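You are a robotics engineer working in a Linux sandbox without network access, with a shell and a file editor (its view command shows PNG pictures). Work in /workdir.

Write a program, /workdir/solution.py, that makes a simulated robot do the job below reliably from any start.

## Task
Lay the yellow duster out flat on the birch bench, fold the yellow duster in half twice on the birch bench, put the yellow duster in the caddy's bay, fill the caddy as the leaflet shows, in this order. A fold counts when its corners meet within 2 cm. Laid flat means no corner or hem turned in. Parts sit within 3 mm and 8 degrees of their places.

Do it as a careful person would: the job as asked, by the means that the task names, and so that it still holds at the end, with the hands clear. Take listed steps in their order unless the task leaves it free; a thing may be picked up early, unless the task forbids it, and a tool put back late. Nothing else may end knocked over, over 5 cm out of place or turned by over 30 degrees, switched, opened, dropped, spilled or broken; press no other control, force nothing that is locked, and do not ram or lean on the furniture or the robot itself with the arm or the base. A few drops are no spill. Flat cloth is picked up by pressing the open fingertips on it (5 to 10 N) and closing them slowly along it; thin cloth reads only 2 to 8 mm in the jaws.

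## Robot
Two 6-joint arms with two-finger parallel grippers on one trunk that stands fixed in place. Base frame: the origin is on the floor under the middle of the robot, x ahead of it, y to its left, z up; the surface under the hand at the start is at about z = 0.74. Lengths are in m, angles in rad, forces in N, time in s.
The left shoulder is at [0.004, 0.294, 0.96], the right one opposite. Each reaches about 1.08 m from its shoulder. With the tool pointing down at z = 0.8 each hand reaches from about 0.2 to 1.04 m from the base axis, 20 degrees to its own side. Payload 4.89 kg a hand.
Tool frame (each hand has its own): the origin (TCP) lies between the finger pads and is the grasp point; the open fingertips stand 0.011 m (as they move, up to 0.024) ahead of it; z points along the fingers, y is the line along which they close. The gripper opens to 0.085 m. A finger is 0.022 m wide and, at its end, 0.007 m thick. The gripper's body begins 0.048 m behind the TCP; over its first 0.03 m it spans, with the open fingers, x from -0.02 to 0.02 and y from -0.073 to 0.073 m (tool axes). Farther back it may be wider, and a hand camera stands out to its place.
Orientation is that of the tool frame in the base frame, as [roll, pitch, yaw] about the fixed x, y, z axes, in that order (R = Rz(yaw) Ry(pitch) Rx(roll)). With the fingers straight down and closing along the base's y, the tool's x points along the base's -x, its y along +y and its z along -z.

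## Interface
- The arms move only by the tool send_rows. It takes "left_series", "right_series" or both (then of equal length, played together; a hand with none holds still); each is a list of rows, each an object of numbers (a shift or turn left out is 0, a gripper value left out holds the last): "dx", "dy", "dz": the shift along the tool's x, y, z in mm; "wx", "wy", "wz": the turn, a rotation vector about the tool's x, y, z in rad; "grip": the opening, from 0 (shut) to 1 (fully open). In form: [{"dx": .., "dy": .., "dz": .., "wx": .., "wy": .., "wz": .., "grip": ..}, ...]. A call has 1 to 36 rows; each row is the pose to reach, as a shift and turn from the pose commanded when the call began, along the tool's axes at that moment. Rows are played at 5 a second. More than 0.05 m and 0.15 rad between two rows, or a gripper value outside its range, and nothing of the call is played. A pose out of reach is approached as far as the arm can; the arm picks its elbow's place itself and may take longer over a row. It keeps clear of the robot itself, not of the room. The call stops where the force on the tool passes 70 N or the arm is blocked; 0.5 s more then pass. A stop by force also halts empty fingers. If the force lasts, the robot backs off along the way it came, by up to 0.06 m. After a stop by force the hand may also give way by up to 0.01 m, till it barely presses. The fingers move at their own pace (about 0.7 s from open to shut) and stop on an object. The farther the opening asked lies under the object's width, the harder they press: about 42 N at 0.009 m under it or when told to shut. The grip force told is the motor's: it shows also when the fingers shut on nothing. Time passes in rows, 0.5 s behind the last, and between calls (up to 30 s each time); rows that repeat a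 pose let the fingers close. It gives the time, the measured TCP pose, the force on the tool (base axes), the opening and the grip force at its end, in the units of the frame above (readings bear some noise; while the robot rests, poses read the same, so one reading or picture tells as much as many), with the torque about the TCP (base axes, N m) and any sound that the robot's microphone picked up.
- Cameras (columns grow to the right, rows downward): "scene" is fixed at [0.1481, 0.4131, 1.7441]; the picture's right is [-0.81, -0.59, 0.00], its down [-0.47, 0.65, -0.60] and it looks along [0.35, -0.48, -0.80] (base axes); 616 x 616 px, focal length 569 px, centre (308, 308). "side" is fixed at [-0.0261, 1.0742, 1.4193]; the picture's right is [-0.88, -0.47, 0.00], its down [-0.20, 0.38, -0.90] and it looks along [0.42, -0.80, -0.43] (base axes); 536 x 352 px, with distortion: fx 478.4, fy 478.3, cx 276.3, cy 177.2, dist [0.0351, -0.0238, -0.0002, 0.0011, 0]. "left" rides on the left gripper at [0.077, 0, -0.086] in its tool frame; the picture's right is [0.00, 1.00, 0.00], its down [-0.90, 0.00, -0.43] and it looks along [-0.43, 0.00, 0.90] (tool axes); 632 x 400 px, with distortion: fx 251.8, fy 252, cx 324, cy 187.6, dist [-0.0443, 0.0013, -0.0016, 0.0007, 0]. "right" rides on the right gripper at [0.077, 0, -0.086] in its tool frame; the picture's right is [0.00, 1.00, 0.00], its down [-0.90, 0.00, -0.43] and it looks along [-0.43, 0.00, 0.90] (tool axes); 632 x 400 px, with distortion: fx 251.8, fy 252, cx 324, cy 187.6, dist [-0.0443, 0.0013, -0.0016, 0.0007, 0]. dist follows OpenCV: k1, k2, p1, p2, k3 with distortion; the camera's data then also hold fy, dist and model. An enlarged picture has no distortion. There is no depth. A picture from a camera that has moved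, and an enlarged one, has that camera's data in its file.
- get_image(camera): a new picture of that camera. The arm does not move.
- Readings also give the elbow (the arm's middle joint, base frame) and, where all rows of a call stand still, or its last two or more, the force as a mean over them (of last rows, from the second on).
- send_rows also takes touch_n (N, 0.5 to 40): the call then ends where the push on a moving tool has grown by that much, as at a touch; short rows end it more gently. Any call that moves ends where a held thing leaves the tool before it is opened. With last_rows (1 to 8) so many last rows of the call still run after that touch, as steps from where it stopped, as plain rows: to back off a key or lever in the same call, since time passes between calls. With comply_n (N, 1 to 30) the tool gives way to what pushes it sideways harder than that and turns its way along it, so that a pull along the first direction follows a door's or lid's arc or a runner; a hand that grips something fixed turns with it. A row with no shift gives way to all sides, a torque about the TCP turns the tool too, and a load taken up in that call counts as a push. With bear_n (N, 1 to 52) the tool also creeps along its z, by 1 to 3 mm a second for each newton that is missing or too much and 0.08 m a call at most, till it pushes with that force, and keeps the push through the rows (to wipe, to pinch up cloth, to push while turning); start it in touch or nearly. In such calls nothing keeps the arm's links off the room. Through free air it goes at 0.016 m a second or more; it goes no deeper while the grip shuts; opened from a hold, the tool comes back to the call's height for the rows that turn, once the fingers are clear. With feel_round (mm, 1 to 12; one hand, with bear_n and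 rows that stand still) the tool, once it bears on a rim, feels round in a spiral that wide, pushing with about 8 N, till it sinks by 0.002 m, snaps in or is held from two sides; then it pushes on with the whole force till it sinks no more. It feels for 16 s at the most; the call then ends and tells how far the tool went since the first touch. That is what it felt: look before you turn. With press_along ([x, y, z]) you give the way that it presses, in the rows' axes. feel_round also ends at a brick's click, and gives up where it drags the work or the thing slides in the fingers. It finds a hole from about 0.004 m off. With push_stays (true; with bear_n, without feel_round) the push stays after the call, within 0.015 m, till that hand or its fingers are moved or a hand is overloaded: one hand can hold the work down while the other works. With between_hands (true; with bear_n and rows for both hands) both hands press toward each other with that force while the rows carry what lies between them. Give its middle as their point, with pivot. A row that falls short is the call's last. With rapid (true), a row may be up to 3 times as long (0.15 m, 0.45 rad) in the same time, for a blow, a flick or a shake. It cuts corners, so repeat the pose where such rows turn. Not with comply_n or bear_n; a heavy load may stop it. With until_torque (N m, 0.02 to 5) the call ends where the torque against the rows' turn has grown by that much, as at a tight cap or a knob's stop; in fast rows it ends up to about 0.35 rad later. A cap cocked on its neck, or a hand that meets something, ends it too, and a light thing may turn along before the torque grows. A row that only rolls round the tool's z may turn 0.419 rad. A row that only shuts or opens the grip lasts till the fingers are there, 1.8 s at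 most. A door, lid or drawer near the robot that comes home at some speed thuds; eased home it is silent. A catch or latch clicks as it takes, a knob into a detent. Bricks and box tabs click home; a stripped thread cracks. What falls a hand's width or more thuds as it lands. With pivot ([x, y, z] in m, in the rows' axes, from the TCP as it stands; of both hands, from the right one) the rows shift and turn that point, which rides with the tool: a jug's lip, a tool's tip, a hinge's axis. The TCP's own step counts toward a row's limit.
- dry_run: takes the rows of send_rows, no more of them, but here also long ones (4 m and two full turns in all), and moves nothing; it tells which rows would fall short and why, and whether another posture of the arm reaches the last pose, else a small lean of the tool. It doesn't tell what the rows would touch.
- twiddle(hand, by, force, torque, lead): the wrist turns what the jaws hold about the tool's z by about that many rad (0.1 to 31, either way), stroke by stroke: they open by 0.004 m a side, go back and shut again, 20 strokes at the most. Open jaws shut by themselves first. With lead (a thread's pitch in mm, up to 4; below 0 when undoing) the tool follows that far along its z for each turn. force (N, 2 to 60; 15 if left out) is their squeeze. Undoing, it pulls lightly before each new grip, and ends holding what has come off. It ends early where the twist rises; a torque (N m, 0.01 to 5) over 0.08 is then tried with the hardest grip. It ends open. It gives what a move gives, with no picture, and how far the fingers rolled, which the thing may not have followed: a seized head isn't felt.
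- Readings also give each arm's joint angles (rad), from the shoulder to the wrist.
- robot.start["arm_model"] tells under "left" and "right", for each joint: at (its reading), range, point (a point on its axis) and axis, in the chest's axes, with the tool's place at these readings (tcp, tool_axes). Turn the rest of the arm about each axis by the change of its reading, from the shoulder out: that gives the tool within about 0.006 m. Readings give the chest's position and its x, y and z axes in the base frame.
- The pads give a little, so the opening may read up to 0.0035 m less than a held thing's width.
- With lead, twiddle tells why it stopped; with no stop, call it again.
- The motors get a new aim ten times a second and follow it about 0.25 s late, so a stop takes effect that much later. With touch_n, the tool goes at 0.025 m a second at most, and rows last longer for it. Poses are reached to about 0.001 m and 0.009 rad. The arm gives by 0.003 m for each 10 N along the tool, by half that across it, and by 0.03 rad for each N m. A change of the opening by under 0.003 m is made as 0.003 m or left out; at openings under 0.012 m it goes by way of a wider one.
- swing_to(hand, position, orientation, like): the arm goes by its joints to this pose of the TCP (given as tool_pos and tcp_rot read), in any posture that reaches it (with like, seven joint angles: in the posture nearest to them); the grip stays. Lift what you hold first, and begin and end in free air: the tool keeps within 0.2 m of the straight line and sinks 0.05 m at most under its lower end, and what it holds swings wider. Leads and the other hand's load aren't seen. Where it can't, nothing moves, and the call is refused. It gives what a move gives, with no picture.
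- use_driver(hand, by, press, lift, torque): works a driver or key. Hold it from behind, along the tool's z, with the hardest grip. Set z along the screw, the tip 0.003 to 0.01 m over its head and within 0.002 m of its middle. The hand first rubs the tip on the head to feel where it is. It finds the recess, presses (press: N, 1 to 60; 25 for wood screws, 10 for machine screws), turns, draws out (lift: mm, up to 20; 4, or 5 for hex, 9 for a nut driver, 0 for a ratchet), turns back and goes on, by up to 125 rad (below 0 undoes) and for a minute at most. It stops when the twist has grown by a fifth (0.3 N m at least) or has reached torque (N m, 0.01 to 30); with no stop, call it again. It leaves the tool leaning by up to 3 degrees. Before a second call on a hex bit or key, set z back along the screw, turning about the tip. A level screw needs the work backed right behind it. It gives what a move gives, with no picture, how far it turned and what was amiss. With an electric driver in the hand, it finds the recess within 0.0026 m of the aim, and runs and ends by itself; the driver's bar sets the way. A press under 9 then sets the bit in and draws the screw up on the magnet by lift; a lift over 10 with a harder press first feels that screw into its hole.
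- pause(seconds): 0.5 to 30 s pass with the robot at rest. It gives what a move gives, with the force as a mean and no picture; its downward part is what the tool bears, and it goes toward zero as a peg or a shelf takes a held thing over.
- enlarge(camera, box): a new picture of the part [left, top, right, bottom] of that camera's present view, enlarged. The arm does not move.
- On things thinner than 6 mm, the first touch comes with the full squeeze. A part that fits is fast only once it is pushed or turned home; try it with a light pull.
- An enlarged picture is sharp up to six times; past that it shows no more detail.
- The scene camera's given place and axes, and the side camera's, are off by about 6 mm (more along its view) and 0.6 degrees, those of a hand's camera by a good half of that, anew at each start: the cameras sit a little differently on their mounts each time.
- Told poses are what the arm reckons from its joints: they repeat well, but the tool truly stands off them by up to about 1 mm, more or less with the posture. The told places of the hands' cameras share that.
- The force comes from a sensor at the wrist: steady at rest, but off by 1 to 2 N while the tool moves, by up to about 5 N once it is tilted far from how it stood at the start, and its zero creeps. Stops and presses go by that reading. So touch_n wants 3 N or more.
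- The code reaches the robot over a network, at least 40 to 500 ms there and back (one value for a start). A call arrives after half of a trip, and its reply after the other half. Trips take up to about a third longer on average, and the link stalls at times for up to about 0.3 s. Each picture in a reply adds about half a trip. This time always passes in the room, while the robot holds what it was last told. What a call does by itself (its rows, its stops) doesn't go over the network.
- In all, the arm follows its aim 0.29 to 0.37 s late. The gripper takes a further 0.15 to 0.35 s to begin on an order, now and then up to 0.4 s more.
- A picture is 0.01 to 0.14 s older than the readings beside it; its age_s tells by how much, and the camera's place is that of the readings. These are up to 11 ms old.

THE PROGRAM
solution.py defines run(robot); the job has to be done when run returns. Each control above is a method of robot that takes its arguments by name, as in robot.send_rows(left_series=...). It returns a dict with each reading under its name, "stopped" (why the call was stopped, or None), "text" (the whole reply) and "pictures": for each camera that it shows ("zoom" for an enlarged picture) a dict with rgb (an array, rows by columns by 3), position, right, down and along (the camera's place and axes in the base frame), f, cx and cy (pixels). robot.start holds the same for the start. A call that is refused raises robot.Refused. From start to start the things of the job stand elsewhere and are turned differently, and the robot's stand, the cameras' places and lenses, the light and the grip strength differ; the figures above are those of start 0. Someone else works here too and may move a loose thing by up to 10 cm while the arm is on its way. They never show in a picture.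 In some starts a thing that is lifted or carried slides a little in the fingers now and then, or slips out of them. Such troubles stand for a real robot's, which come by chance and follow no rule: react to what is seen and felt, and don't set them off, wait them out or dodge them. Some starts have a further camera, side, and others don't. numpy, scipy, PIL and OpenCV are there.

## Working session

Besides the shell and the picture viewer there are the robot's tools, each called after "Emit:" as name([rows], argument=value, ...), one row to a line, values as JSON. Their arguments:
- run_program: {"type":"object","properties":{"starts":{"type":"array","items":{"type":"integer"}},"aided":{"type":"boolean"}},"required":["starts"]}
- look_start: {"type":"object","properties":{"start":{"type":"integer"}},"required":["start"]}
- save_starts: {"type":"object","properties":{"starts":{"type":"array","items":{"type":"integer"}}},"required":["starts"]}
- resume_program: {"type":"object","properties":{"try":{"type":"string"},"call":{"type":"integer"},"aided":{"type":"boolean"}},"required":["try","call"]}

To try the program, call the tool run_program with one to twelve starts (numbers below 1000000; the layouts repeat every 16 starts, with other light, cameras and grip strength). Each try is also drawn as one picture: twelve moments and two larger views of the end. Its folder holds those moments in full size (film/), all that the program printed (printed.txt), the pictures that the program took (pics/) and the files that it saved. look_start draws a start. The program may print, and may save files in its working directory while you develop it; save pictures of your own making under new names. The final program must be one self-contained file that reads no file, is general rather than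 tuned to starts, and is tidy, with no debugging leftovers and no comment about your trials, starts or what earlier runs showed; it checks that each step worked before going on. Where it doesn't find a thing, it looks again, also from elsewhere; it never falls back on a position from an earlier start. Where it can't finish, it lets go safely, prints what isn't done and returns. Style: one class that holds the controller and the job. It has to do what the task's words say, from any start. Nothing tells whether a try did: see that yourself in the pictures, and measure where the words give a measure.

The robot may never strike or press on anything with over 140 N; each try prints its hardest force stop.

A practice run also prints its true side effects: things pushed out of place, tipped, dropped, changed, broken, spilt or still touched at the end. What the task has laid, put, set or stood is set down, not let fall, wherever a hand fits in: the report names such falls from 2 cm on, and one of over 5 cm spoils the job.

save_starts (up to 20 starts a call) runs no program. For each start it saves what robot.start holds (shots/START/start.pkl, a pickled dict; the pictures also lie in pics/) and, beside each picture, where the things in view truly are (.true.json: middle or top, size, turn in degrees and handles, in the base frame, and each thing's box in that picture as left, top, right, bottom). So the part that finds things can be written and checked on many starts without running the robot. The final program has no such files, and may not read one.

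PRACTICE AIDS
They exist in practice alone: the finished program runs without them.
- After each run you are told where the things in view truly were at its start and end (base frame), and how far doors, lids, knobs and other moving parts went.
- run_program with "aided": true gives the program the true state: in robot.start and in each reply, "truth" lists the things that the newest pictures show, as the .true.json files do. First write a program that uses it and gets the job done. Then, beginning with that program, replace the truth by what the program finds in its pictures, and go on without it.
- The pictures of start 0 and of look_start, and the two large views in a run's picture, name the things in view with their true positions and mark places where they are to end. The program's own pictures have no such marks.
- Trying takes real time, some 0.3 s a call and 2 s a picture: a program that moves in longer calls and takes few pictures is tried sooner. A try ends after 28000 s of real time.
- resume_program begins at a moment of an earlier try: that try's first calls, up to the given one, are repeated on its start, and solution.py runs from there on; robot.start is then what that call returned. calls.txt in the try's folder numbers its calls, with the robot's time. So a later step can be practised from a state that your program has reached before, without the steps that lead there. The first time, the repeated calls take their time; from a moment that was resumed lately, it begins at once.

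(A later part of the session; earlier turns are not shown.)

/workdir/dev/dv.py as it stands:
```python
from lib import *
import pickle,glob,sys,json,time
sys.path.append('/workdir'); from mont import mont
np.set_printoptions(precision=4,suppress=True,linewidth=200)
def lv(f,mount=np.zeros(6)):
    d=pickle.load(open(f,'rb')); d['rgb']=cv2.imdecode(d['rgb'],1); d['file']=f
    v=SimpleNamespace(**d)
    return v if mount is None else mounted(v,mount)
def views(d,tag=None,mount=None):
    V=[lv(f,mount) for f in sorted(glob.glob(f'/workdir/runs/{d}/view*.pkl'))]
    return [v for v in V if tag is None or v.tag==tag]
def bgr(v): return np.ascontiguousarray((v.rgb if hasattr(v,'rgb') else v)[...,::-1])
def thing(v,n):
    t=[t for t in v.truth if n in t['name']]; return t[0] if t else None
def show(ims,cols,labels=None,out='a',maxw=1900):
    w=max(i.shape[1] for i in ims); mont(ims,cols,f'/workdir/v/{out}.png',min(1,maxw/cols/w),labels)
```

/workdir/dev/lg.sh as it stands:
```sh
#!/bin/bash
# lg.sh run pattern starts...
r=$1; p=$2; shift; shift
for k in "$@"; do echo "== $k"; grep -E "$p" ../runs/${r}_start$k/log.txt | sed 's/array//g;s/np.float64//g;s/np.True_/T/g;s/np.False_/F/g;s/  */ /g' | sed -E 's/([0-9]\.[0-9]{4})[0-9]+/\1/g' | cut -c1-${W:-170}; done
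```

Emit:
run_program(starts=[18,21,23,24,27,28], aided=true)

```text
start 18: the program ran to its end; ended at 615 s after 281 calls; force stops 0; side effects: none; picture: runs/015_start18/film.png
truly, at the start (base frame, m): yellow duster middle [0.564, 0.318, 0.753], its own corners [[0.543, 0.283, 0.741], [0.468, 0.325, 0.741], [0.623, 0.28, 0.764], [0.702, 0.315, 0.741]], 28% lying open; birch bench top [0.685, 0.07, 0.74], turned 90.0 degrees; caddy's bay top [0.538, 0.026, 0.747], turned -83.0 degrees; finishing caddy middle [0.471, 0.018, 0.754], turned -83.0 degrees; pine stain bottle middle [0.307, -0.283, 0.752], turned 90.0 degrees; cherry stain bottle middle [0.645, -0.187, 0.752], turned 89.0 degrees; mahogany stain bottle middle [0.5, -0.176, 0.783], turned -108.0 degrees; walnut stain bottle middle [0.643, -0.343, 0.752], turned 88.0 degrees; ebony stain bottle middle [0.427, -0.267, 0.783], turned 143.0 degrees; clear wax jar middle [0.353, -0.224, 0.772], turned -81.0 degrees; dark wax jar middle [0.485, -0.339, 0.772], turned -111.0 degrees; gilt cream jar middle [0.513, -0.24, 0.772], turned -21.0 degrees; stubby wax brush middle [0.58, -0.238, 0.81], turned -90.0 degrees; stubby wax brush middle [0.58, -0.302, 0.81], turned -90.0 degrees; stain board middle [0.475, -0.27, 0.756], turned -90.0 degrees; caddy leaflet middle [0.812, 0.062, 0.873], turned -85.0 degrees
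truly, at the end (base frame, m): yellow duster middle [0.564, 0.318, 0.753], its own corners [[0.543, 0.283, 0.741], [0.468, 0.325, 0.741], [0.623, 0.28, 0.764], [0.702, 0.315, 0.741]], 28% lying open; birch bench top [0.685, 0.07, 0.74], turned 90.0 degrees; caddy's bay top [0.538, 0.026, 0.747], turned -83.0 degrees; finishing caddy middle [0.472, 0.018, 0.754], turned -83.0 degrees; pine stain bottle middle [0.408, 0.088, 0.78], turned 40.0 degrees; cherry stain bottle middle [0.413, 0.049, 0.78], turned -19.0 degrees; mahogany stain bottle middle [0.417, 0.011, 0.78], turned -26.0 degrees; walnut stain bottle middle [0.422, -0.026, 0.78], turned 175.0 degrees; ebony stain bottle middle [0.427, -0.064, 0.78], turned -119.0 degrees; clear wax jar middle [0.345, 0.052, 0.769], turned 1.0 degrees; dark wax jar middle [0.351, 0.003, 0.769], turned -14.0 degrees; gilt cream jar middle [0.357, -0.044, 0.769], turned 76.0 degrees; stubby wax brush middle [0.361, -0.083, 0.807], turned 7.0 degrees; stubby wax brush middle [0.34, 0.09, 0.807], turned 67.0 degrees; stain board middle [0.475, -0.27, 0.756], turned -90.0 degrees; caddy leaflet middle [0.812, 0.062, 0.873], turned -85.0 degrees

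start 21: the program ran to its end; ended at 804 s after 328 calls; force stops 0; side effects: none; picture: runs/015_start21/film.png
truly, at the start (base frame, m): yellow duster middle [0.561, 0.275, 0.756], its own corners [[0.574, 0.267, 0.741], [0.474, 0.256, 0.76], [0.479, 0.232, 0.757], [0.703, 0.279, 0.741]], 29% lying open; birch bench top [0.785, 0.07, 0.74], turned 90.0 degrees; caddy's bay top [0.665, 0.028, 0.747], turned -90.0 degrees; finishing caddy middle [0.598, 0.027, 0.754], turned -90.0 degrees; pine stain bottle middle [0.637, -0.41, 0.752], turned 6.0 degrees; cherry stain bottle middle [0.571, -0.368, 0.783], turned 6.0 degrees; mahogany stain bottle middle [0.395, -0.197, 0.752], turned -89.0 degrees; walnut stain bottle middle [0.631, -0.223, 0.783], turned 59.0 degrees; ebony stain bottle middle [0.568, -0.218, 0.783], turned 80.0 degrees; clear wax jar middle [0.394, -0.274, 0.759], turned -89.0 degrees; dark wax jar middle [0.762, -0.186, 0.759], turned 88.0 degrees; gilt cream jar middle [0.45, -0.343, 0.772], turned -163.0 degrees; stubby wax brush middle [0.68, -0.238, 0.81], turned -90.0 degrees; stubby wax brush middle [0.68, -0.302, 0.81], turned -90.0 degrees; caddy leaflet middle [0.924, 0.025, 0.873], turned -89.0 degrees; stain board middle [0.575, -0.27, 0.756], turned -90.0 degrees
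truly, at the end (base frame, m): yellow duster middle [0.561, 0.274, 0.755], its own corners [[0.574, 0.267, 0.743], [0.468, 0.251, 0.752], [0.479, 0.228, 0.747], [0.703, 0.28, 0.741]], 29% lying open; birch bench top [0.785, 0.07, 0.74], turned 90.0 degrees; caddy's bay top [0.665, 0.028, 0.747], turned -90.0 degrees; finishing caddy middle [0.598, 0.027, 0.754], turned -90.0 degrees; pine stain bottle middle [0.542, 0.104, 0.78], turned 168.0 degrees; cherry stain bottle middle [0.543, 0.066, 0.78], turned 111.0 degrees; mahogany stain bottle middle [0.543, 0.027, 0.78], turned 54.0 degrees; walnut stain bottle middle [0.543, -0.01, 0.78], turned 148.0 degrees; ebony stain bottle middle [0.543, -0.049, 0.78], turned 155.0 degrees; clear wax jar middle [0.476, 0.075, 0.769], turned -176.0 degrees; dark wax jar middle [0.476, 0.027, 0.769], turned 56.0 degrees; gilt cream jar middle [0.476, -0.021, 0.769], turned -58.0 degrees; stubby wax brush middle [0.476, -0.06, 0.807], turned 0.0 degrees; stubby wax brush middle [0.475, 0.114, 0.807], turned 45.0 degrees; stain board middle [0.575, -0.27, 0.756], turned -90.0 degrees; caddy leaflet middle [0.924, 0.025, 0.873], turned -89.0 degrees

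start 23: the program ran to its end; ended at 654 s after 294 calls; force stops 0; side effects: none; picture: runs/015_start23/film.png
truly, at the start (base frame, m): yellow duster middle [0.557, 0.267, 0.754], its own corners [[0.544, 0.231, 0.741], [0.465, 0.274, 0.741], [0.482, 0.222, 0.767], [0.705, 0.248, 0.741]], 32% lying open; birch bench top [0.735, 0.07, 0.74], turned 90.0 degrees; caddy's bay top [0.479, -0.004, 0.747], turned 86.0 degrees; finishing caddy middle [0.546, -0.008, 0.754], turned 86.0 degrees; pine stain bottle middle [0.636, -0.186, 0.783], turned 86.0 degrees; cherry stain bottle middle [0.554, -0.137, 0.765], turned -174.0 degrees; mahogany stain bottle middle [0.574, -0.237, 0.783], turned -46.0 degrees; walnut stain bottle middle [0.682, -0.415, 0.752], turned -1.0 degrees; ebony stain bottle middle [0.483, -0.297, 0.783], turned 103.0 degrees; clear wax jar middle [0.492, -0.196, 0.772], turned -109.0 degrees; dark wax jar middle [0.559, -0.344, 0.772], turned -10.0 degrees; gilt cream jar middle [0.347, -0.201, 0.759], turned 86.0 degrees; stubby wax brush middle [0.637, -0.238, 0.81], turned -92.0 degrees; stubby wax brush middle [0.635, -0.302, 0.81], turned -92.0 degrees; stain board middle [0.531, -0.267, 0.756], turned -92.0 degrees; caddy leaflet middle [0.861, 0.074, 0.873], turned -86.0 degrees
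truly, at the end (base frame, m): yellow duster middle [0.557, 0.267, 0.754], its own corners [[0.544, 0.231, 0.741], [0.465, 0.274, 0.741], [0.482, 0.222, 0.767], [0.705, 0.248, 0.741]], 32% lying open; birch bench top [0.735, 0.07, 0.74], turned 90.0 degrees; caddy's bay top [0.479, -0.004, 0.747], turned 86.0 degrees; finishing caddy middle [0.546, -0.008, 0.754], turned 86.0 degrees; pine stain bottle middle [0.596, -0.088, 0.78], turned -112.0 degrees; cherry stain bottle middle [0.599, -0.049, 0.78], turned -113.0 degrees; mahogany stain bottle middle [0.6, -0.012, 0.78], turned 41.0 degrees; walnut stain bottle middle [0.604, 0.027, 0.78], turned -102.0 degrees; ebony stain bottle middle [0.606, 0.064, 0.78], turned -172.0 degrees; clear wax jar middle [0.665, -0.064, 0.769], turned -38.0 degrees; dark wax jar middle [0.668, -0.016, 0.769], turned 76.0 degrees; gilt cream jar middle [0.671, 0.032, 0.769], turned -82.0 degrees; stubby wax brush middle [0.673, 0.071, 0.807], turned -6.0 degrees; stubby wax brush middle [0.662, -0.102, 0.807], turned -51.0 degrees; caddy leaflet middle [0.861, 0.074, 0.873], turned -86.0 degrees; stain board middle [0.531, -0.267, 0.756], turned -92.0 degrees

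start 24: the program ran to its end; ended at 652 s after 284 calls; force stops 0; side effects: none; picture: runs/015_start24/film.png
truly, at the start (base frame, m): yellow duster middle [0.491, 0.196, 0.756], its own corners [[0.501, 0.173, 0.751], [0.404, 0.172, 0.764], [0.41, 0.18, 0.758], [0.625, 0.194, 0.741]], 27% lying open; birch bench top [0.735, -0.03, 0.74], turned 90.0 degrees; caddy's bay top [0.549, -0.137, 0.747], turned -173.0 degrees; finishing caddy middle [0.541, -0.07, 0.754], turned -173.0 degrees; pine stain bottle middle [0.647, -0.507, 0.752], turned 5.0 degrees; cherry stain bottle middle [0.652, -0.28, 0.783], turned 148.0 degrees; mahogany stain bottle middle [0.487, -0.347, 0.783], turned 131.0 degrees; walnut stain bottle middle [0.508, -0.299, 0.783], turned -49.0 degrees; ebony stain bottle middle [0.562, -0.372, 0.783], turned -19.0 degrees; clear wax jar middle [0.391, -0.518, 0.759], turned 180.0 degrees; dark wax jar middle [0.488, -0.465, 0.772], turned 72.0 degrees; gilt cream jar middle [0.413, -0.377, 0.772], turned -62.0 degrees; stubby wax brush middle [0.63, -0.338, 0.81], turned -90.0 degrees; stubby wax brush middle [0.63, -0.402, 0.81], turned -90.0 degrees; caddy leaflet middle [0.857, -0.029, 0.873], turned -81.0 degrees; stain board middle [0.525, -0.37, 0.756], turned -90.0 degrees
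truly, at the end (base frame, m): yellow duster middle [0.491, 0.196, 0.756], its own corners [[0.501, 0.173, 0.751], [0.404, 0.172, 0.764], [0.41, 0.18, 0.758], [0.625, 0.194, 0.741]], 27% lying open; birch bench top [0.735, -0.03, 0.74], turned 90.0 degrees; caddy's bay top [0.55, -0.136, 0.747], turned -173.0 degrees; finishing caddy middle [0.542, -0.07, 0.754], turned -173.0 degrees; pine stain bottle middle [0.611, -0.006, 0.78], turned 34.0 degrees; cherry stain bottle middle [0.573, -0.01, 0.78], turned 125.0 degrees; mahogany stain bottle middle [0.535, -0.015, 0.78], turned 93.0 degrees; walnut stain bottle middle [0.497, -0.019, 0.78], turned -43.0 degrees; ebony stain bottle middle [0.46, -0.024, 0.78], turned 3.0 degrees; clear wax jar middle [0.575, 0.057, 0.769], turned -154.0 degrees; dark wax jar middle [0.527, 0.052, 0.769], turned 109.0 degrees; gilt cream jar middle [0.48, 0.046, 0.769], turned -40.0 degrees; stubby wax brush middle [0.441, 0.041, 0.807], turned -82.0 degrees; stubby wax brush middle [0.614, 0.062, 0.807], turned -38.0 degrees; caddy leaflet middle [0.857, -0.029, 0.873], turned -81.0 degrees; stain board middle [0.525, -0.37, 0.756], turned -90.0 degrees

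start 27: the program ran to its end; ended at 582 s after 268 calls; force stops 0; side effects: none; picture: runs/015_start27/film.png
truly, at the start (base frame, m): yellow duster middle [0.528, 0.302, 0.753], its own corners [[0.513, 0.263, 0.741], [0.453, 0.311, 0.741], [0.585, 0.351, 0.744], [0.662, 0.277, 0.741]], 25% lying open; birch bench top [0.685, 0.07, 0.74], turned 90.0 degrees; caddy's bay top [0.551, -0.001, 0.747], turned -94.0 degrees; finishing caddy middle [0.484, 0.004, 0.754], turned -94.0 degrees; pine stain bottle middle [0.568, -0.349, 0.783], turned 7.0 degrees; cherry stain bottle middle [0.529, -0.309, 0.783], turned 73.0 degrees; mahogany stain bottle middle [0.429, -0.133, 0.752], turned -179.0 degrees; walnut stain bottle middle [0.476, -0.352, 0.783], turned -165.0 degrees; ebony stain bottle middle [0.517, -0.165, 0.783], turned 54.0 degrees; clear wax jar middle [0.513, -0.24, 0.772], turned -127.0 degrees; dark wax jar middle [0.286, -0.264, 0.759], turned -88.0 degrees; gilt cream jar middle [0.43, -0.215, 0.772], turned -108.0 degrees; stubby wax brush middle [0.569, -0.231, 0.81], turned -89.0 degrees; stubby wax brush middle [0.57, -0.295, 0.81], turned -89.0 degrees; caddy leaflet middle [0.777, -0.006, 0.873], turned -88.0 degrees; stain board middle [0.464, -0.266, 0.756], turned -89.0 degrees
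truly, at the end (base frame, m): yellow duster middle [0.528, 0.302, 0.753], its own corners [[0.513, 0.263, 0.741], [0.453, 0.311, 0.741], [0.585, 0.351, 0.744], [0.662, 0.277, 0.741]], 25% lying open; birch bench top [0.685, 0.07, 0.74], turned 90.0 degrees; caddy's bay top [0.551, -0.001, 0.747], turned -94.0 degrees; finishing caddy middle [0.485, 0.004, 0.754], turned -94.0 degrees; pine stain bottle middle [0.436, 0.084, 0.78], turned -13.0 degrees; cherry stain bottle middle [0.433, 0.046, 0.78], turned 143.0 degrees; mahogany stain bottle middle [0.43, 0.008, 0.78], turned -128.0 degrees; walnut stain bottle middle [0.427, -0.03, 0.78], turned -64.0 degrees; ebony stain bottle middle [0.424, -0.067, 0.78], turned 140.0 degrees; clear wax jar middle [0.367, 0.061, 0.769], turned -41.0 degrees; dark wax jar middle [0.363, 0.014, 0.769], turned 22.0 degrees; gilt cream jar middle [0.36, -0.035, 0.769], turned -38.0 degrees; stubby wax brush middle [0.356, -0.074, 0.807], turned -2.0 degrees; stubby wax brush middle [0.37, 0.1, 0.807], turned 57.0 degrees; stain board middle [0.464, -0.266, 0.756], turned -89.0 degrees; caddy leaflet middle [0.777, -0.006, 0.873], turned -88.0 degrees

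start 28: the program ran to its end; ended at 553 s after 256 calls; force stops 0; side effects: none; picture: runs/015_start28/film.png
truly, at the start (base frame, m): yellow duster middle [0.584, 0.229, 0.755], its own corners [[0.583, 0.206, 0.754], [0.502, 0.213, 0.741], [0.584, 0.167, 0.746], [0.725, 0.216, 0.741]], 27% lying open; birch bench top [0.785, 0.02, 0.74], turned 90.0 degrees; caddy's bay top [0.632, 0.006, 0.747], turned -86.0 degrees; finishing caddy middle [0.565, 0.001, 0.754], turned -86.0 degrees; pine stain bottle middle [0.52, -0.235, 0.783], turned -125.0 degrees; cherry stain bottle middle [0.611, -0.418, 0.783], turned -132.0 degrees; mahogany stain bottle middle [0.403, -0.246, 0.752], turned -87.0 degrees; walnut stain bottle middle [0.547, -0.319, 0.783], turned -106.0 degrees; ebony stain bottle middle [0.707, -0.392, 0.783], turned -41.0 degrees; clear wax jar middle [0.457, -0.322, 0.772], turned -129.0 degrees; dark wax jar middle [0.633, -0.228, 0.772], turned 153.0 degrees; gilt cream jar middle [0.629, -0.333, 0.772], turned -144.0 degrees; stubby wax brush middle [0.679, -0.285, 0.81], turned -87.0 degrees; stubby wax brush middle [0.682, -0.349, 0.81], turned -87.0 degrees; stain board middle [0.575, -0.322, 0.756], turned -87.0 degrees
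truly, at the end (base frame, m): yellow duster middle [0.584, 0.229, 0.755], its own corners [[0.583, 0.206, 0.754], [0.502, 0.213, 0.741], [0.584, 0.167, 0.746], [0.725, 0.216, 0.741]], 27% lying open; birch bench top [0.785, 0.02, 0.74], turned 90.0 degrees; caddy's bay top [0.632, 0.006, 0.747], turned -86.0 degrees; finishing caddy middle [0.566, 0.001, 0.754], turned -86.0 degrees; pine stain bottle middle [0.505, 0.072, 0.78], turned -31.0 degrees; cherry stain bottle middle [0.508, 0.034, 0.78], turned -23.0 degrees; mahogany stain bottle middle [0.511, -0.004, 0.78], turned -150.0 degrees; walnut stain bottle middle [0.514, -0.042, 0.78], turned -12.0 degrees; ebony stain bottle middle [0.517, -0.08, 0.78], turned 98.0 degrees; clear wax jar middle [0.44, 0.039, 0.769], turned -34.0 degrees; dark wax jar middle [0.444, -0.008, 0.769], turned -98.0 degrees; gilt cream jar middle [0.448, -0.057, 0.769], turned -52.0 degrees; stubby wax brush middle [0.45, -0.095, 0.807], turned 7.0 degrees; stubby wax brush middle [0.437, 0.078, 0.807], turned 67.0 degrees; stain board middle [0.575, -0.322, 0.756], turned -87.0 degrees; caddy leaflet middle [0.928, -0.005, 0.873], turned -85.0 degrees
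```

```bash
cd /workdir/dev; W=170 ./lg.sh 015 'TROUBLE|SEAT.*False|inspect False|missed|ERR|Error|!|unseen' 18 21 23 24 27 28 | awk '{k=$0; sub(/^\[[0-9 ]+\]/,"",k); k=substr(k,1,28); if(!(k in s) || /^==/ || s[k]<2) print; s[k]++; if(/^==/) delete s}'; W=60 ./lg.sh 015 '\] (in|felt) ' 18 21 23 24 27 28 | sed -E 's/right.*//g; s/(\.[0-9])[0-9]+/\1/g; s/^\[[0-9 ]+\]//' | tr '\n' ' '; echo; for k in 18 21 23 24 27 28; do grep sockets ../runs/015_start$k/log.txt | tail -1; done
```

```text
== 18
== 21
== 23
== 24
== 27
== 28
== 18  in [-0.2 0.2 19.5]   felt {} [-0.2 0.5 -0.1]   in [ 0.1 -0.0 20.0]   felt {} [ 0.2 0.3 -0.0]   in [-0.3 0.5 0.1]   in [-0.1 0.3 0.0]   in [0.0 0.3 0.2]   in [ 0.0 0.2 19.6]   felt {} [0.1 0.4 0.1]   in [ 0.1 0.4 -0.0]   in [ 0.0 -0.0 18.8]   felt {} [ 0.1 0.5 -0.1]   in [-0.0 -0.0 -0.0]   in [ 0.0 0.2 -0.2]  == 21  in [ 0.0 0.0 -0.1]   in [ 0.2 -0.0 -0.0]   in [-0.0 0.2 -0.6]   in [-0.0 0.2 -0.0]   in [-0.4 0.0 0.3]   in [-0.0 -0.1 -0.1 ]   in [ 0.0 -0.1 8.3]   felt {} [0.4 0.0 8.2]   felt {} [0.5 0.0 8.2]   in [ 0.5 -0.1 19.4]   felt {} [ 0.4 -0.1 -0.4]   in [ 0.2 0.2 -0.0]   in [ 0.3 0.2 -0.0]  == 23  in [-0.2 0.3 -0.0]   in [-0.6 -0.0 7.8 ]   felt {} [0.0 0.5 7.6 ]   felt {} [0.0 0.6 7.6 ]   in [-0.6 0.2 0.0]   in [ 0.0 0.1 19.9 ]   felt {} [ 0.2 0.6 -0.2 ]   in [-0.2 0.1 3.9]   felt {} [0.1 0.5 3.7]   felt {} [0.1 0.5 3.8]   in [-0.3 0.3 0.0]   in [-0.1 0.2 0.0]   in [0.1 0.6 0.4 ]   in [ 0.1 0.0 -0.1 ]   in [ 0.0 0.5 -0.1]  == 24  in [ 0.2 -0.4 19.8]   felt {} [ 0.3 -0.1 -0.2]   in [ 0.5 -0.2 -0.1 ]   in [-0.1 -0.1 19.4]   felt {} [ 0.1 -0.3 -0.1]   in [ 0.0 -0.1 19.5]   felt {} [-0.0 -0.4 -0.2]   in [ 0.7 0.0 20.0]   felt {} [ 0.7 -0.2 -0.5]   in [-0.0 -0.6 -0.2]   in [ 0.0 -0.2 19.5]   felt {} [ 0.0 -0.2 -0.0]   in [ 0.3 -0.2 19.5]   felt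 {} [ 0.6 -0.4 -0.2]   in [-0.0 -0.1 19.5]   felt {} [ 1.2 0.2 -0.3]   in [ 0.2 -0.0 0.1]  == 27  in [-0.2 0.1 0.4]   in [ 0.1 -0.0 20.2]   felt {} [-0.1 0.1 0.0]   in [-0.2 -0.2 8.1]   felt {} [0.1 0.1 8.0]   felt {} [ 0.2 -0.0 8.0]   in [-0.2 0.1 0.1]   in [-0.0 0.3 0.1]   in [ 0.1 -0.4 -0.0]   in [0.1 0.0 0.1]   in [ 0.1 -0.0 -0.1]   in [0.2 0.1 0.0 ]   in [-0.3 -0.2 -0.1]  == 28  in [0.4 0.1 0.2]   in [0.2 0.5 0.4]   in [ 0.1 0.0 20.5]   felt {} [-0.0 -0.0 0.0]   in [0.2 0.3 0.1]   in [-0.0 0.3 -0.0]   in [-0.0 0.1 0.3]   in [0.5 0.7 0.0 ]   in [ 0.1 -0.1 2.7]   felt {} [0.5 0.1 2.4]   felt {} [0.5 0.0 2.4]   in [-0.0 -0.1 0.0]   in [-0.0 0.5 0.0]  
[277 608] sockets [0.52 0.63 0.68 0.7  0.72 0.71 0.73 0.73 0.35 0.62] [0.8 0.6 0.5 0.7 0.9 1.  0.4 0.7 1.3 1.1]
[324 795] sockets [0.53 0.65 0.66 0.7  0.66 0.72 0.75 0.73 0.33 0.58] [0.6 0.9 0.4 0.7 0.6 1.  0.8 0.7 0.9 0.8]
[290 648] sockets [0.57 0.67 0.69 0.54 0.59 0.74 0.55 0.78 0.67 0.52] [0.6 0.3 1.3 0.5 0.5 0.3 0.9 0.9 1.6 0.9]
[280 644] sockets [0.56 0.69 0.72 0.66 0.7  0.73 0.67 0.75 0.59 0.27] [0.3 0.2 0.2 0.2 0.3 0.1 0.6 0.1 0.  1.6]
[264 575] sockets [0.57 0.63 0.66 0.74 0.69 0.72 0.75 0.76 0.39 0.55] [1.3 0.9 0.8 0.8 0.7 0.9 0.8 0.5 2.1 0.5]
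[252 546] sockets [0.54 0.64 0.67 0.69 0.7  0.71 0.74 0.73 0.46 0.61] [0.5 0.5 0.4 0.3 0.4 0.7 0.3 0.4 0.2 0.7]
```

```bash
cd /workdir/dev && cat e6.py e4.py vc.py; W=220 ./lg.sh 010 . 10; ls ../runs/010_start10
```

```text
def run(robot):
    j=Dev(robot,'008_start10'); h='left'; j.filming=True
    def C(): return np.array(j.robot.thing('duster')['own_corners'])
    def snap(tag):
        j.tag=tag; P=j.tips(h); j.look(h,P+np.array([[a,b,0] for a in(-.05,.05) for b in(-.05,.05)]))
    j.look(h); j.cl()
    for k,ins,w,turn,deep in ((3,.026,.04,0,.0005),(3,.026,.04,0,.003),(3,.032,.04,0.785,.001),(3,.034,.055,0,.001)):
        c=C(); u=heading(c.mean(0)-c[k]); yaw=u+turn
        P=c[k,:2]+ins*way(u) if not turn else c[k,:2]+0.014*way(yaw)+0.028*way(yaw-np.pi/2)
        p=tip_pose(at_height(P,BENCH-deep),yaw,(0,0),w)
        j.travel({h:raised(p,0.04)},w); j.move({h:[raised(p,0.006)]},0.1); j.move({h:[p]},0.02)
        F=[j.force(h)[2]]
        for a in np.linspace(w,0,5)[1:]:
            j.set_grip([h],[a+w/8,a]); F.append((float(j.force(h)[2]),j.width(h)))
        j.log('V',k,ins,w,turn,deep,'-> w',j.width(h),'F',F); snap('p'); ok=j.width(h)>0.001
        j.set_grip([h],[0]+[*np.linspace(0.012,w+0.006,6)]+[w+0.006]*2)
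        j.move({h:raised(j.aim[h],0.04)},0.1); snap('r'); j.cl()
        if ok: break
    spot=j.free_lane()[0]
    j.tag='fo0'; d=j.see_duster(spot); j.cl(); c=four_corners(d.outline); j.log('corners',c.tolist())
    j.log('ok',j.fold(c,(0,1)))
    j.tag='fo1'; d=j.see_duster(spot); j.cl(); c=four_corners(d.outline)
    j.log('ok',j.fold(c,[int(length(c[1]-c[0])<length(c[2]-c[1]))]))
    j.tag='fo2'; d=j.see_duster(spot); j.cl()
def run(robot):
    j=Dev(robot); j.filming=True
    j.move({'left':j.viewpoint(at_height([0.58,0.15],BENCH),0.5,0)}); j.tag='survey'; j.look('left'); j.true_room()
    j.calibrate('left')
    spot,yaw=j.free_lane(); j.log('spot',spot,yaw,'corner',j.corner)
    near=np.array(j.robot.thing('duster')['centre'][:2]) if j.robot.thing('duster') else spot
    try:
        for it in range(5):
            j.tag='it%d'%it
            d=j.see_duster(near); j.cl(j.tag)
            if it==4 or j.robot.thing('duster')['lies_open']>0.97: break
            j.log('ok',j.spread_once(d)); near=spot
    except RuntimeError as e: j.log('ERR',e)
from dv import *
import os
def states(d):
    V=views(d); out=[]
    for v in V: v.__dict__.update(vars(mounted(v,v.mount)))
    for tag in sorted({v.tag for v in V if v.tag[:2] in('it','fo')},key=lambda t:[v.tag for v in V].index(t)):
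        W=[v for v in V if v.tag==tag]; f=W[-1].file.replace('view','note')
        out.append((tag,W,pickle.load(open(f,'rb')) if os.path.exists(f) else None))
    return out
def draw(W,note,half=0.19,hems=False):
    t=thing(W[0],'duster'); c=np.array(t['centre'][:2]); g=plan_grid(c-half,c+half,0.001)
    v=W[0]; im=bgr(sample(v.rgb,project(v,at_height(g,0.742))))[::-1,::-1].copy()
    P=lambda p:tuple(np.round((c+half-np.array(p[:2]))*1000-1).astype(int)[::-1])
    try:
        D=trace_duster(W[1:],g); o,s=D.outline,D.thickness; im=bgr(sample(W[1].rgb,project(W[1],at_height(g,0.742))))[::-1,::-1].copy() if 0 else im
        for p,e in zip(o,s): cv2.circle(im,P(p),1,(0,255,0) if e<0.0025 else (255,255,0) if e<0.0045 else (255,0,0) if e<0.0085 else (0,0,255),-1)
        if hems: note=dict(hem=find_hems(D)[0][1],pinches={})
    except Exception as e: print(e)
    for k,p in enumerate(t['own_corners']):
        cv2.circle(im,P(p),5,(255,255,255) if p[2]<0.744 else (255,0,255),1); cv2.putText(im,str(k),tuple(np.array(P(p))+6),0,0.45,(255,255,255),1)
    if note:
        if 'hem' in note: cv2.line(im,P(note['hem'][0][0]),P(note['hem'][1][0]),(0,0,0),1)
        for h,p in note['pinches'].items():
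            q=p[:3]+0.022*axes_of(p)[:,2]; y=axes_of(p)[:,1]*0.02; cv2.line(im,P(q-y),P(q+y),(0,0,0),3); cv2.putText(im,h[0],P(q),0,0.5,(0,255,255),1)
    return im,t['lies_open']
if __name__=='__main__':
    ims=[];lab=[]
    for d in sys.argv[2:]:
        last=None
        for tag,W,note in states(d):
            t=thing(W[0],'duster')
            if not t or t['own_corners']==last: continue
            last=t['own_corners']
            im,o=draw(W,note); ims.append(im); lab.append(f'{d} {tag} {o}')
    show(ims,int(sys.argv[1]),lab)
== 10
[1 0] duster [[0.353, 0.17, 0.748], [0.617, 0.171, 0.744], [0.614, 0.435, 0.743], [0.357, 0.443, 0.742]] 0.91 0.761
[8 215] V 3 0.026 0.04 0 0.0005 -> w 0.0 F [(1.9), (1.8, 0.0288), (0.8, 0.0182), (7.0, 0.0096), (44.7, 0.0)]
[12 220] duster [[0.347, 0.174, 0.748], [0.617, 0.172, 0.744], [0.614, 0.439, 0.742], [0.352, 0.446, 0.742]] 0.94 0.757
[17 228] ! send_rows ['stopped in row 1 (left hand): the force on the tool passed its limit at 70 N (the readings are from after the stop); the commanded pose is now the measured one']
[19 232] V 3 0.026 0.04 0 0.003 -> w 0.0 F [(9.0), (-0.1, 0.0285), (-0.2, 0.0154), (25.9, 0.0083), (-0.7, 0.0)]
[23 238] duster [[0.34, 0.179, 0.747], [0.613, 0.176, 0.744], [0.612, 0.449, 0.741], [0.348, 0.451, 0.742]] 0.98 0.752
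[27 246] ! send_rows ['stopped in row 2 (left hand): the force on the tool passed its limit at 70 N (the readings are from after the stop); the commanded pose is now the measured one']
[30 253] V 3 0.032 0.04 0.785 0.001 -> w 0.0 F [(3.3), (1.6, 0.0272), (17.0, 0.0182), (-1.3, 0.0083), (17.3, 0.0)]
[34 259] duster [[0.339, 0.18, 0.747], [0.611, 0.177, 0.744], [0.612, 0.45, 0.741], [0.342, 0.455, 0.741]] 0.98 0.751
[40 270] ! send_rows ['stopped in row 2 (left hand): the force on the tool passed its limit at 70 N (the readings are from after the stop); the commanded pose is now the measured one']
[41 273] V 3 0.034 0.055 0 0.001 -> w 0.0083 F [(8.0), (2.1, 0.0397), (27.1, 0.0291), (1.6, 0.0112), (2.1, 0.0083)]
[45 280] duster [[0.332, 0.181, 0.748], [0.604, 0.193, 0.744], [0.587, 0.467, 0.741], [0.335, 0.441, 0.761]] 0.95 0.762
[55 291] duster [[0.332, 0.181, 0.748], [0.604, 0.193, 0.744], [0.587, 0.467, 0.741], [0.335, 0.441, 0.761]] 0.95 0.762
[55 291] corners [[0.5826, 0.4654], [0.3341, 0.4447], [0.3330, 0.1840], [0.6021, 0.1967]]
[55 291] fold {'left': ([ 0.459 , 0.4391, 0.7651, -1.5361, 0. , -0. ]), 'right': ([ 0.4671, 0.2064, 0.7651, 1.6055, -0. , 0. ])} {'left': 0, 'right': 0} -1.1102e-16
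[58 304] pinched [0.0019, 0.0019]
[60 308] ! send_rows ["stopped in row 4 (right hand): the force on the tool changed by as much as was asked; the commanded pose now lies on the row's line, as far along as the tool got"]
[60 308] stretch 0.2288 0.2373 [-0.3 -2.9 0.5] [-0.5 1.9 -0.2]
[66 316] ok True
[76 328] duster [[0.394, 0.162, 0.75], [0.393, 0.177, 0.741], [0.397, 0.449, 0.741], [0.367, 0.435, 0.745]] 0.52 0.757
[76 328] fold {'left': ([0.3922, 0.3018, 0.7672, 0.108 , 0.2485, 0.0269]), 'right': ([ 0.4964, 0.3131, 0.7651, 3.2495, -0. , -0. ])} {'left': 0, 'right': 0.25} -1.1102e-16
[79 352] pinched [0.0026, 0.0029]
[81 358] ! send_rows ["stopped in row 4 (left hand): the force on the tool changed by as much as was asked; the commanded pose now lies on the row's line, as far along as the tool got"]
[81 358] stretch 0.0955 0.1006 [-0.2 -1.8 0.9] [-0.1 1.6 -0.4]
[87 366] ok True
[97 380] duster [[0.365, 0.372, 0.747], [0.376, 0.368, 0.741], [0.382, 0.354, 0.741], [0.419, 0.39, 0.742]] 0.27 0.77
calls.txt
film
film.png
film061_hang.jpg
film063_laid.jpg
film082_hang.jpg
film084_laid.jpg
log.txt
note014.pkl
note019.pkl
pics
printed.txt
solution.py
view001.pkl
view002.pkl
view003.pkl
view004.pkl
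view005.pkl
view006.pkl
view007.pkl
view008.pkl
view009.pkl
view010.pkl
view011.pkl
view012.pkl
view013.pkl
view014.pkl
view015.pkl
view016.pkl
view017.pkl
view018.pkl
view019.pkl
view020.pkl
view021.pkl
view022.pkl
view023.pkl
view024.pkl
```

```bash
cd /workdir/dev && python3 - <<'E'
from dv import *
V=views('010_start10'); ims=[]
for tag in ('fo0','fo1','fo2'):
    v=[v for v in V if v.tag==tag][1]; ims.append(cv2.resize(bgr(v),(632,400)))
for f in ('061_hang','063_laid','084_laid'):
    im=cv2.imread(f'../runs/010_start10/film{f}.jpg'); ims.append(cv2.resize(im,(632,400)))
show(ims,3,maxw=1800)
E
```

```text
(no output)
```

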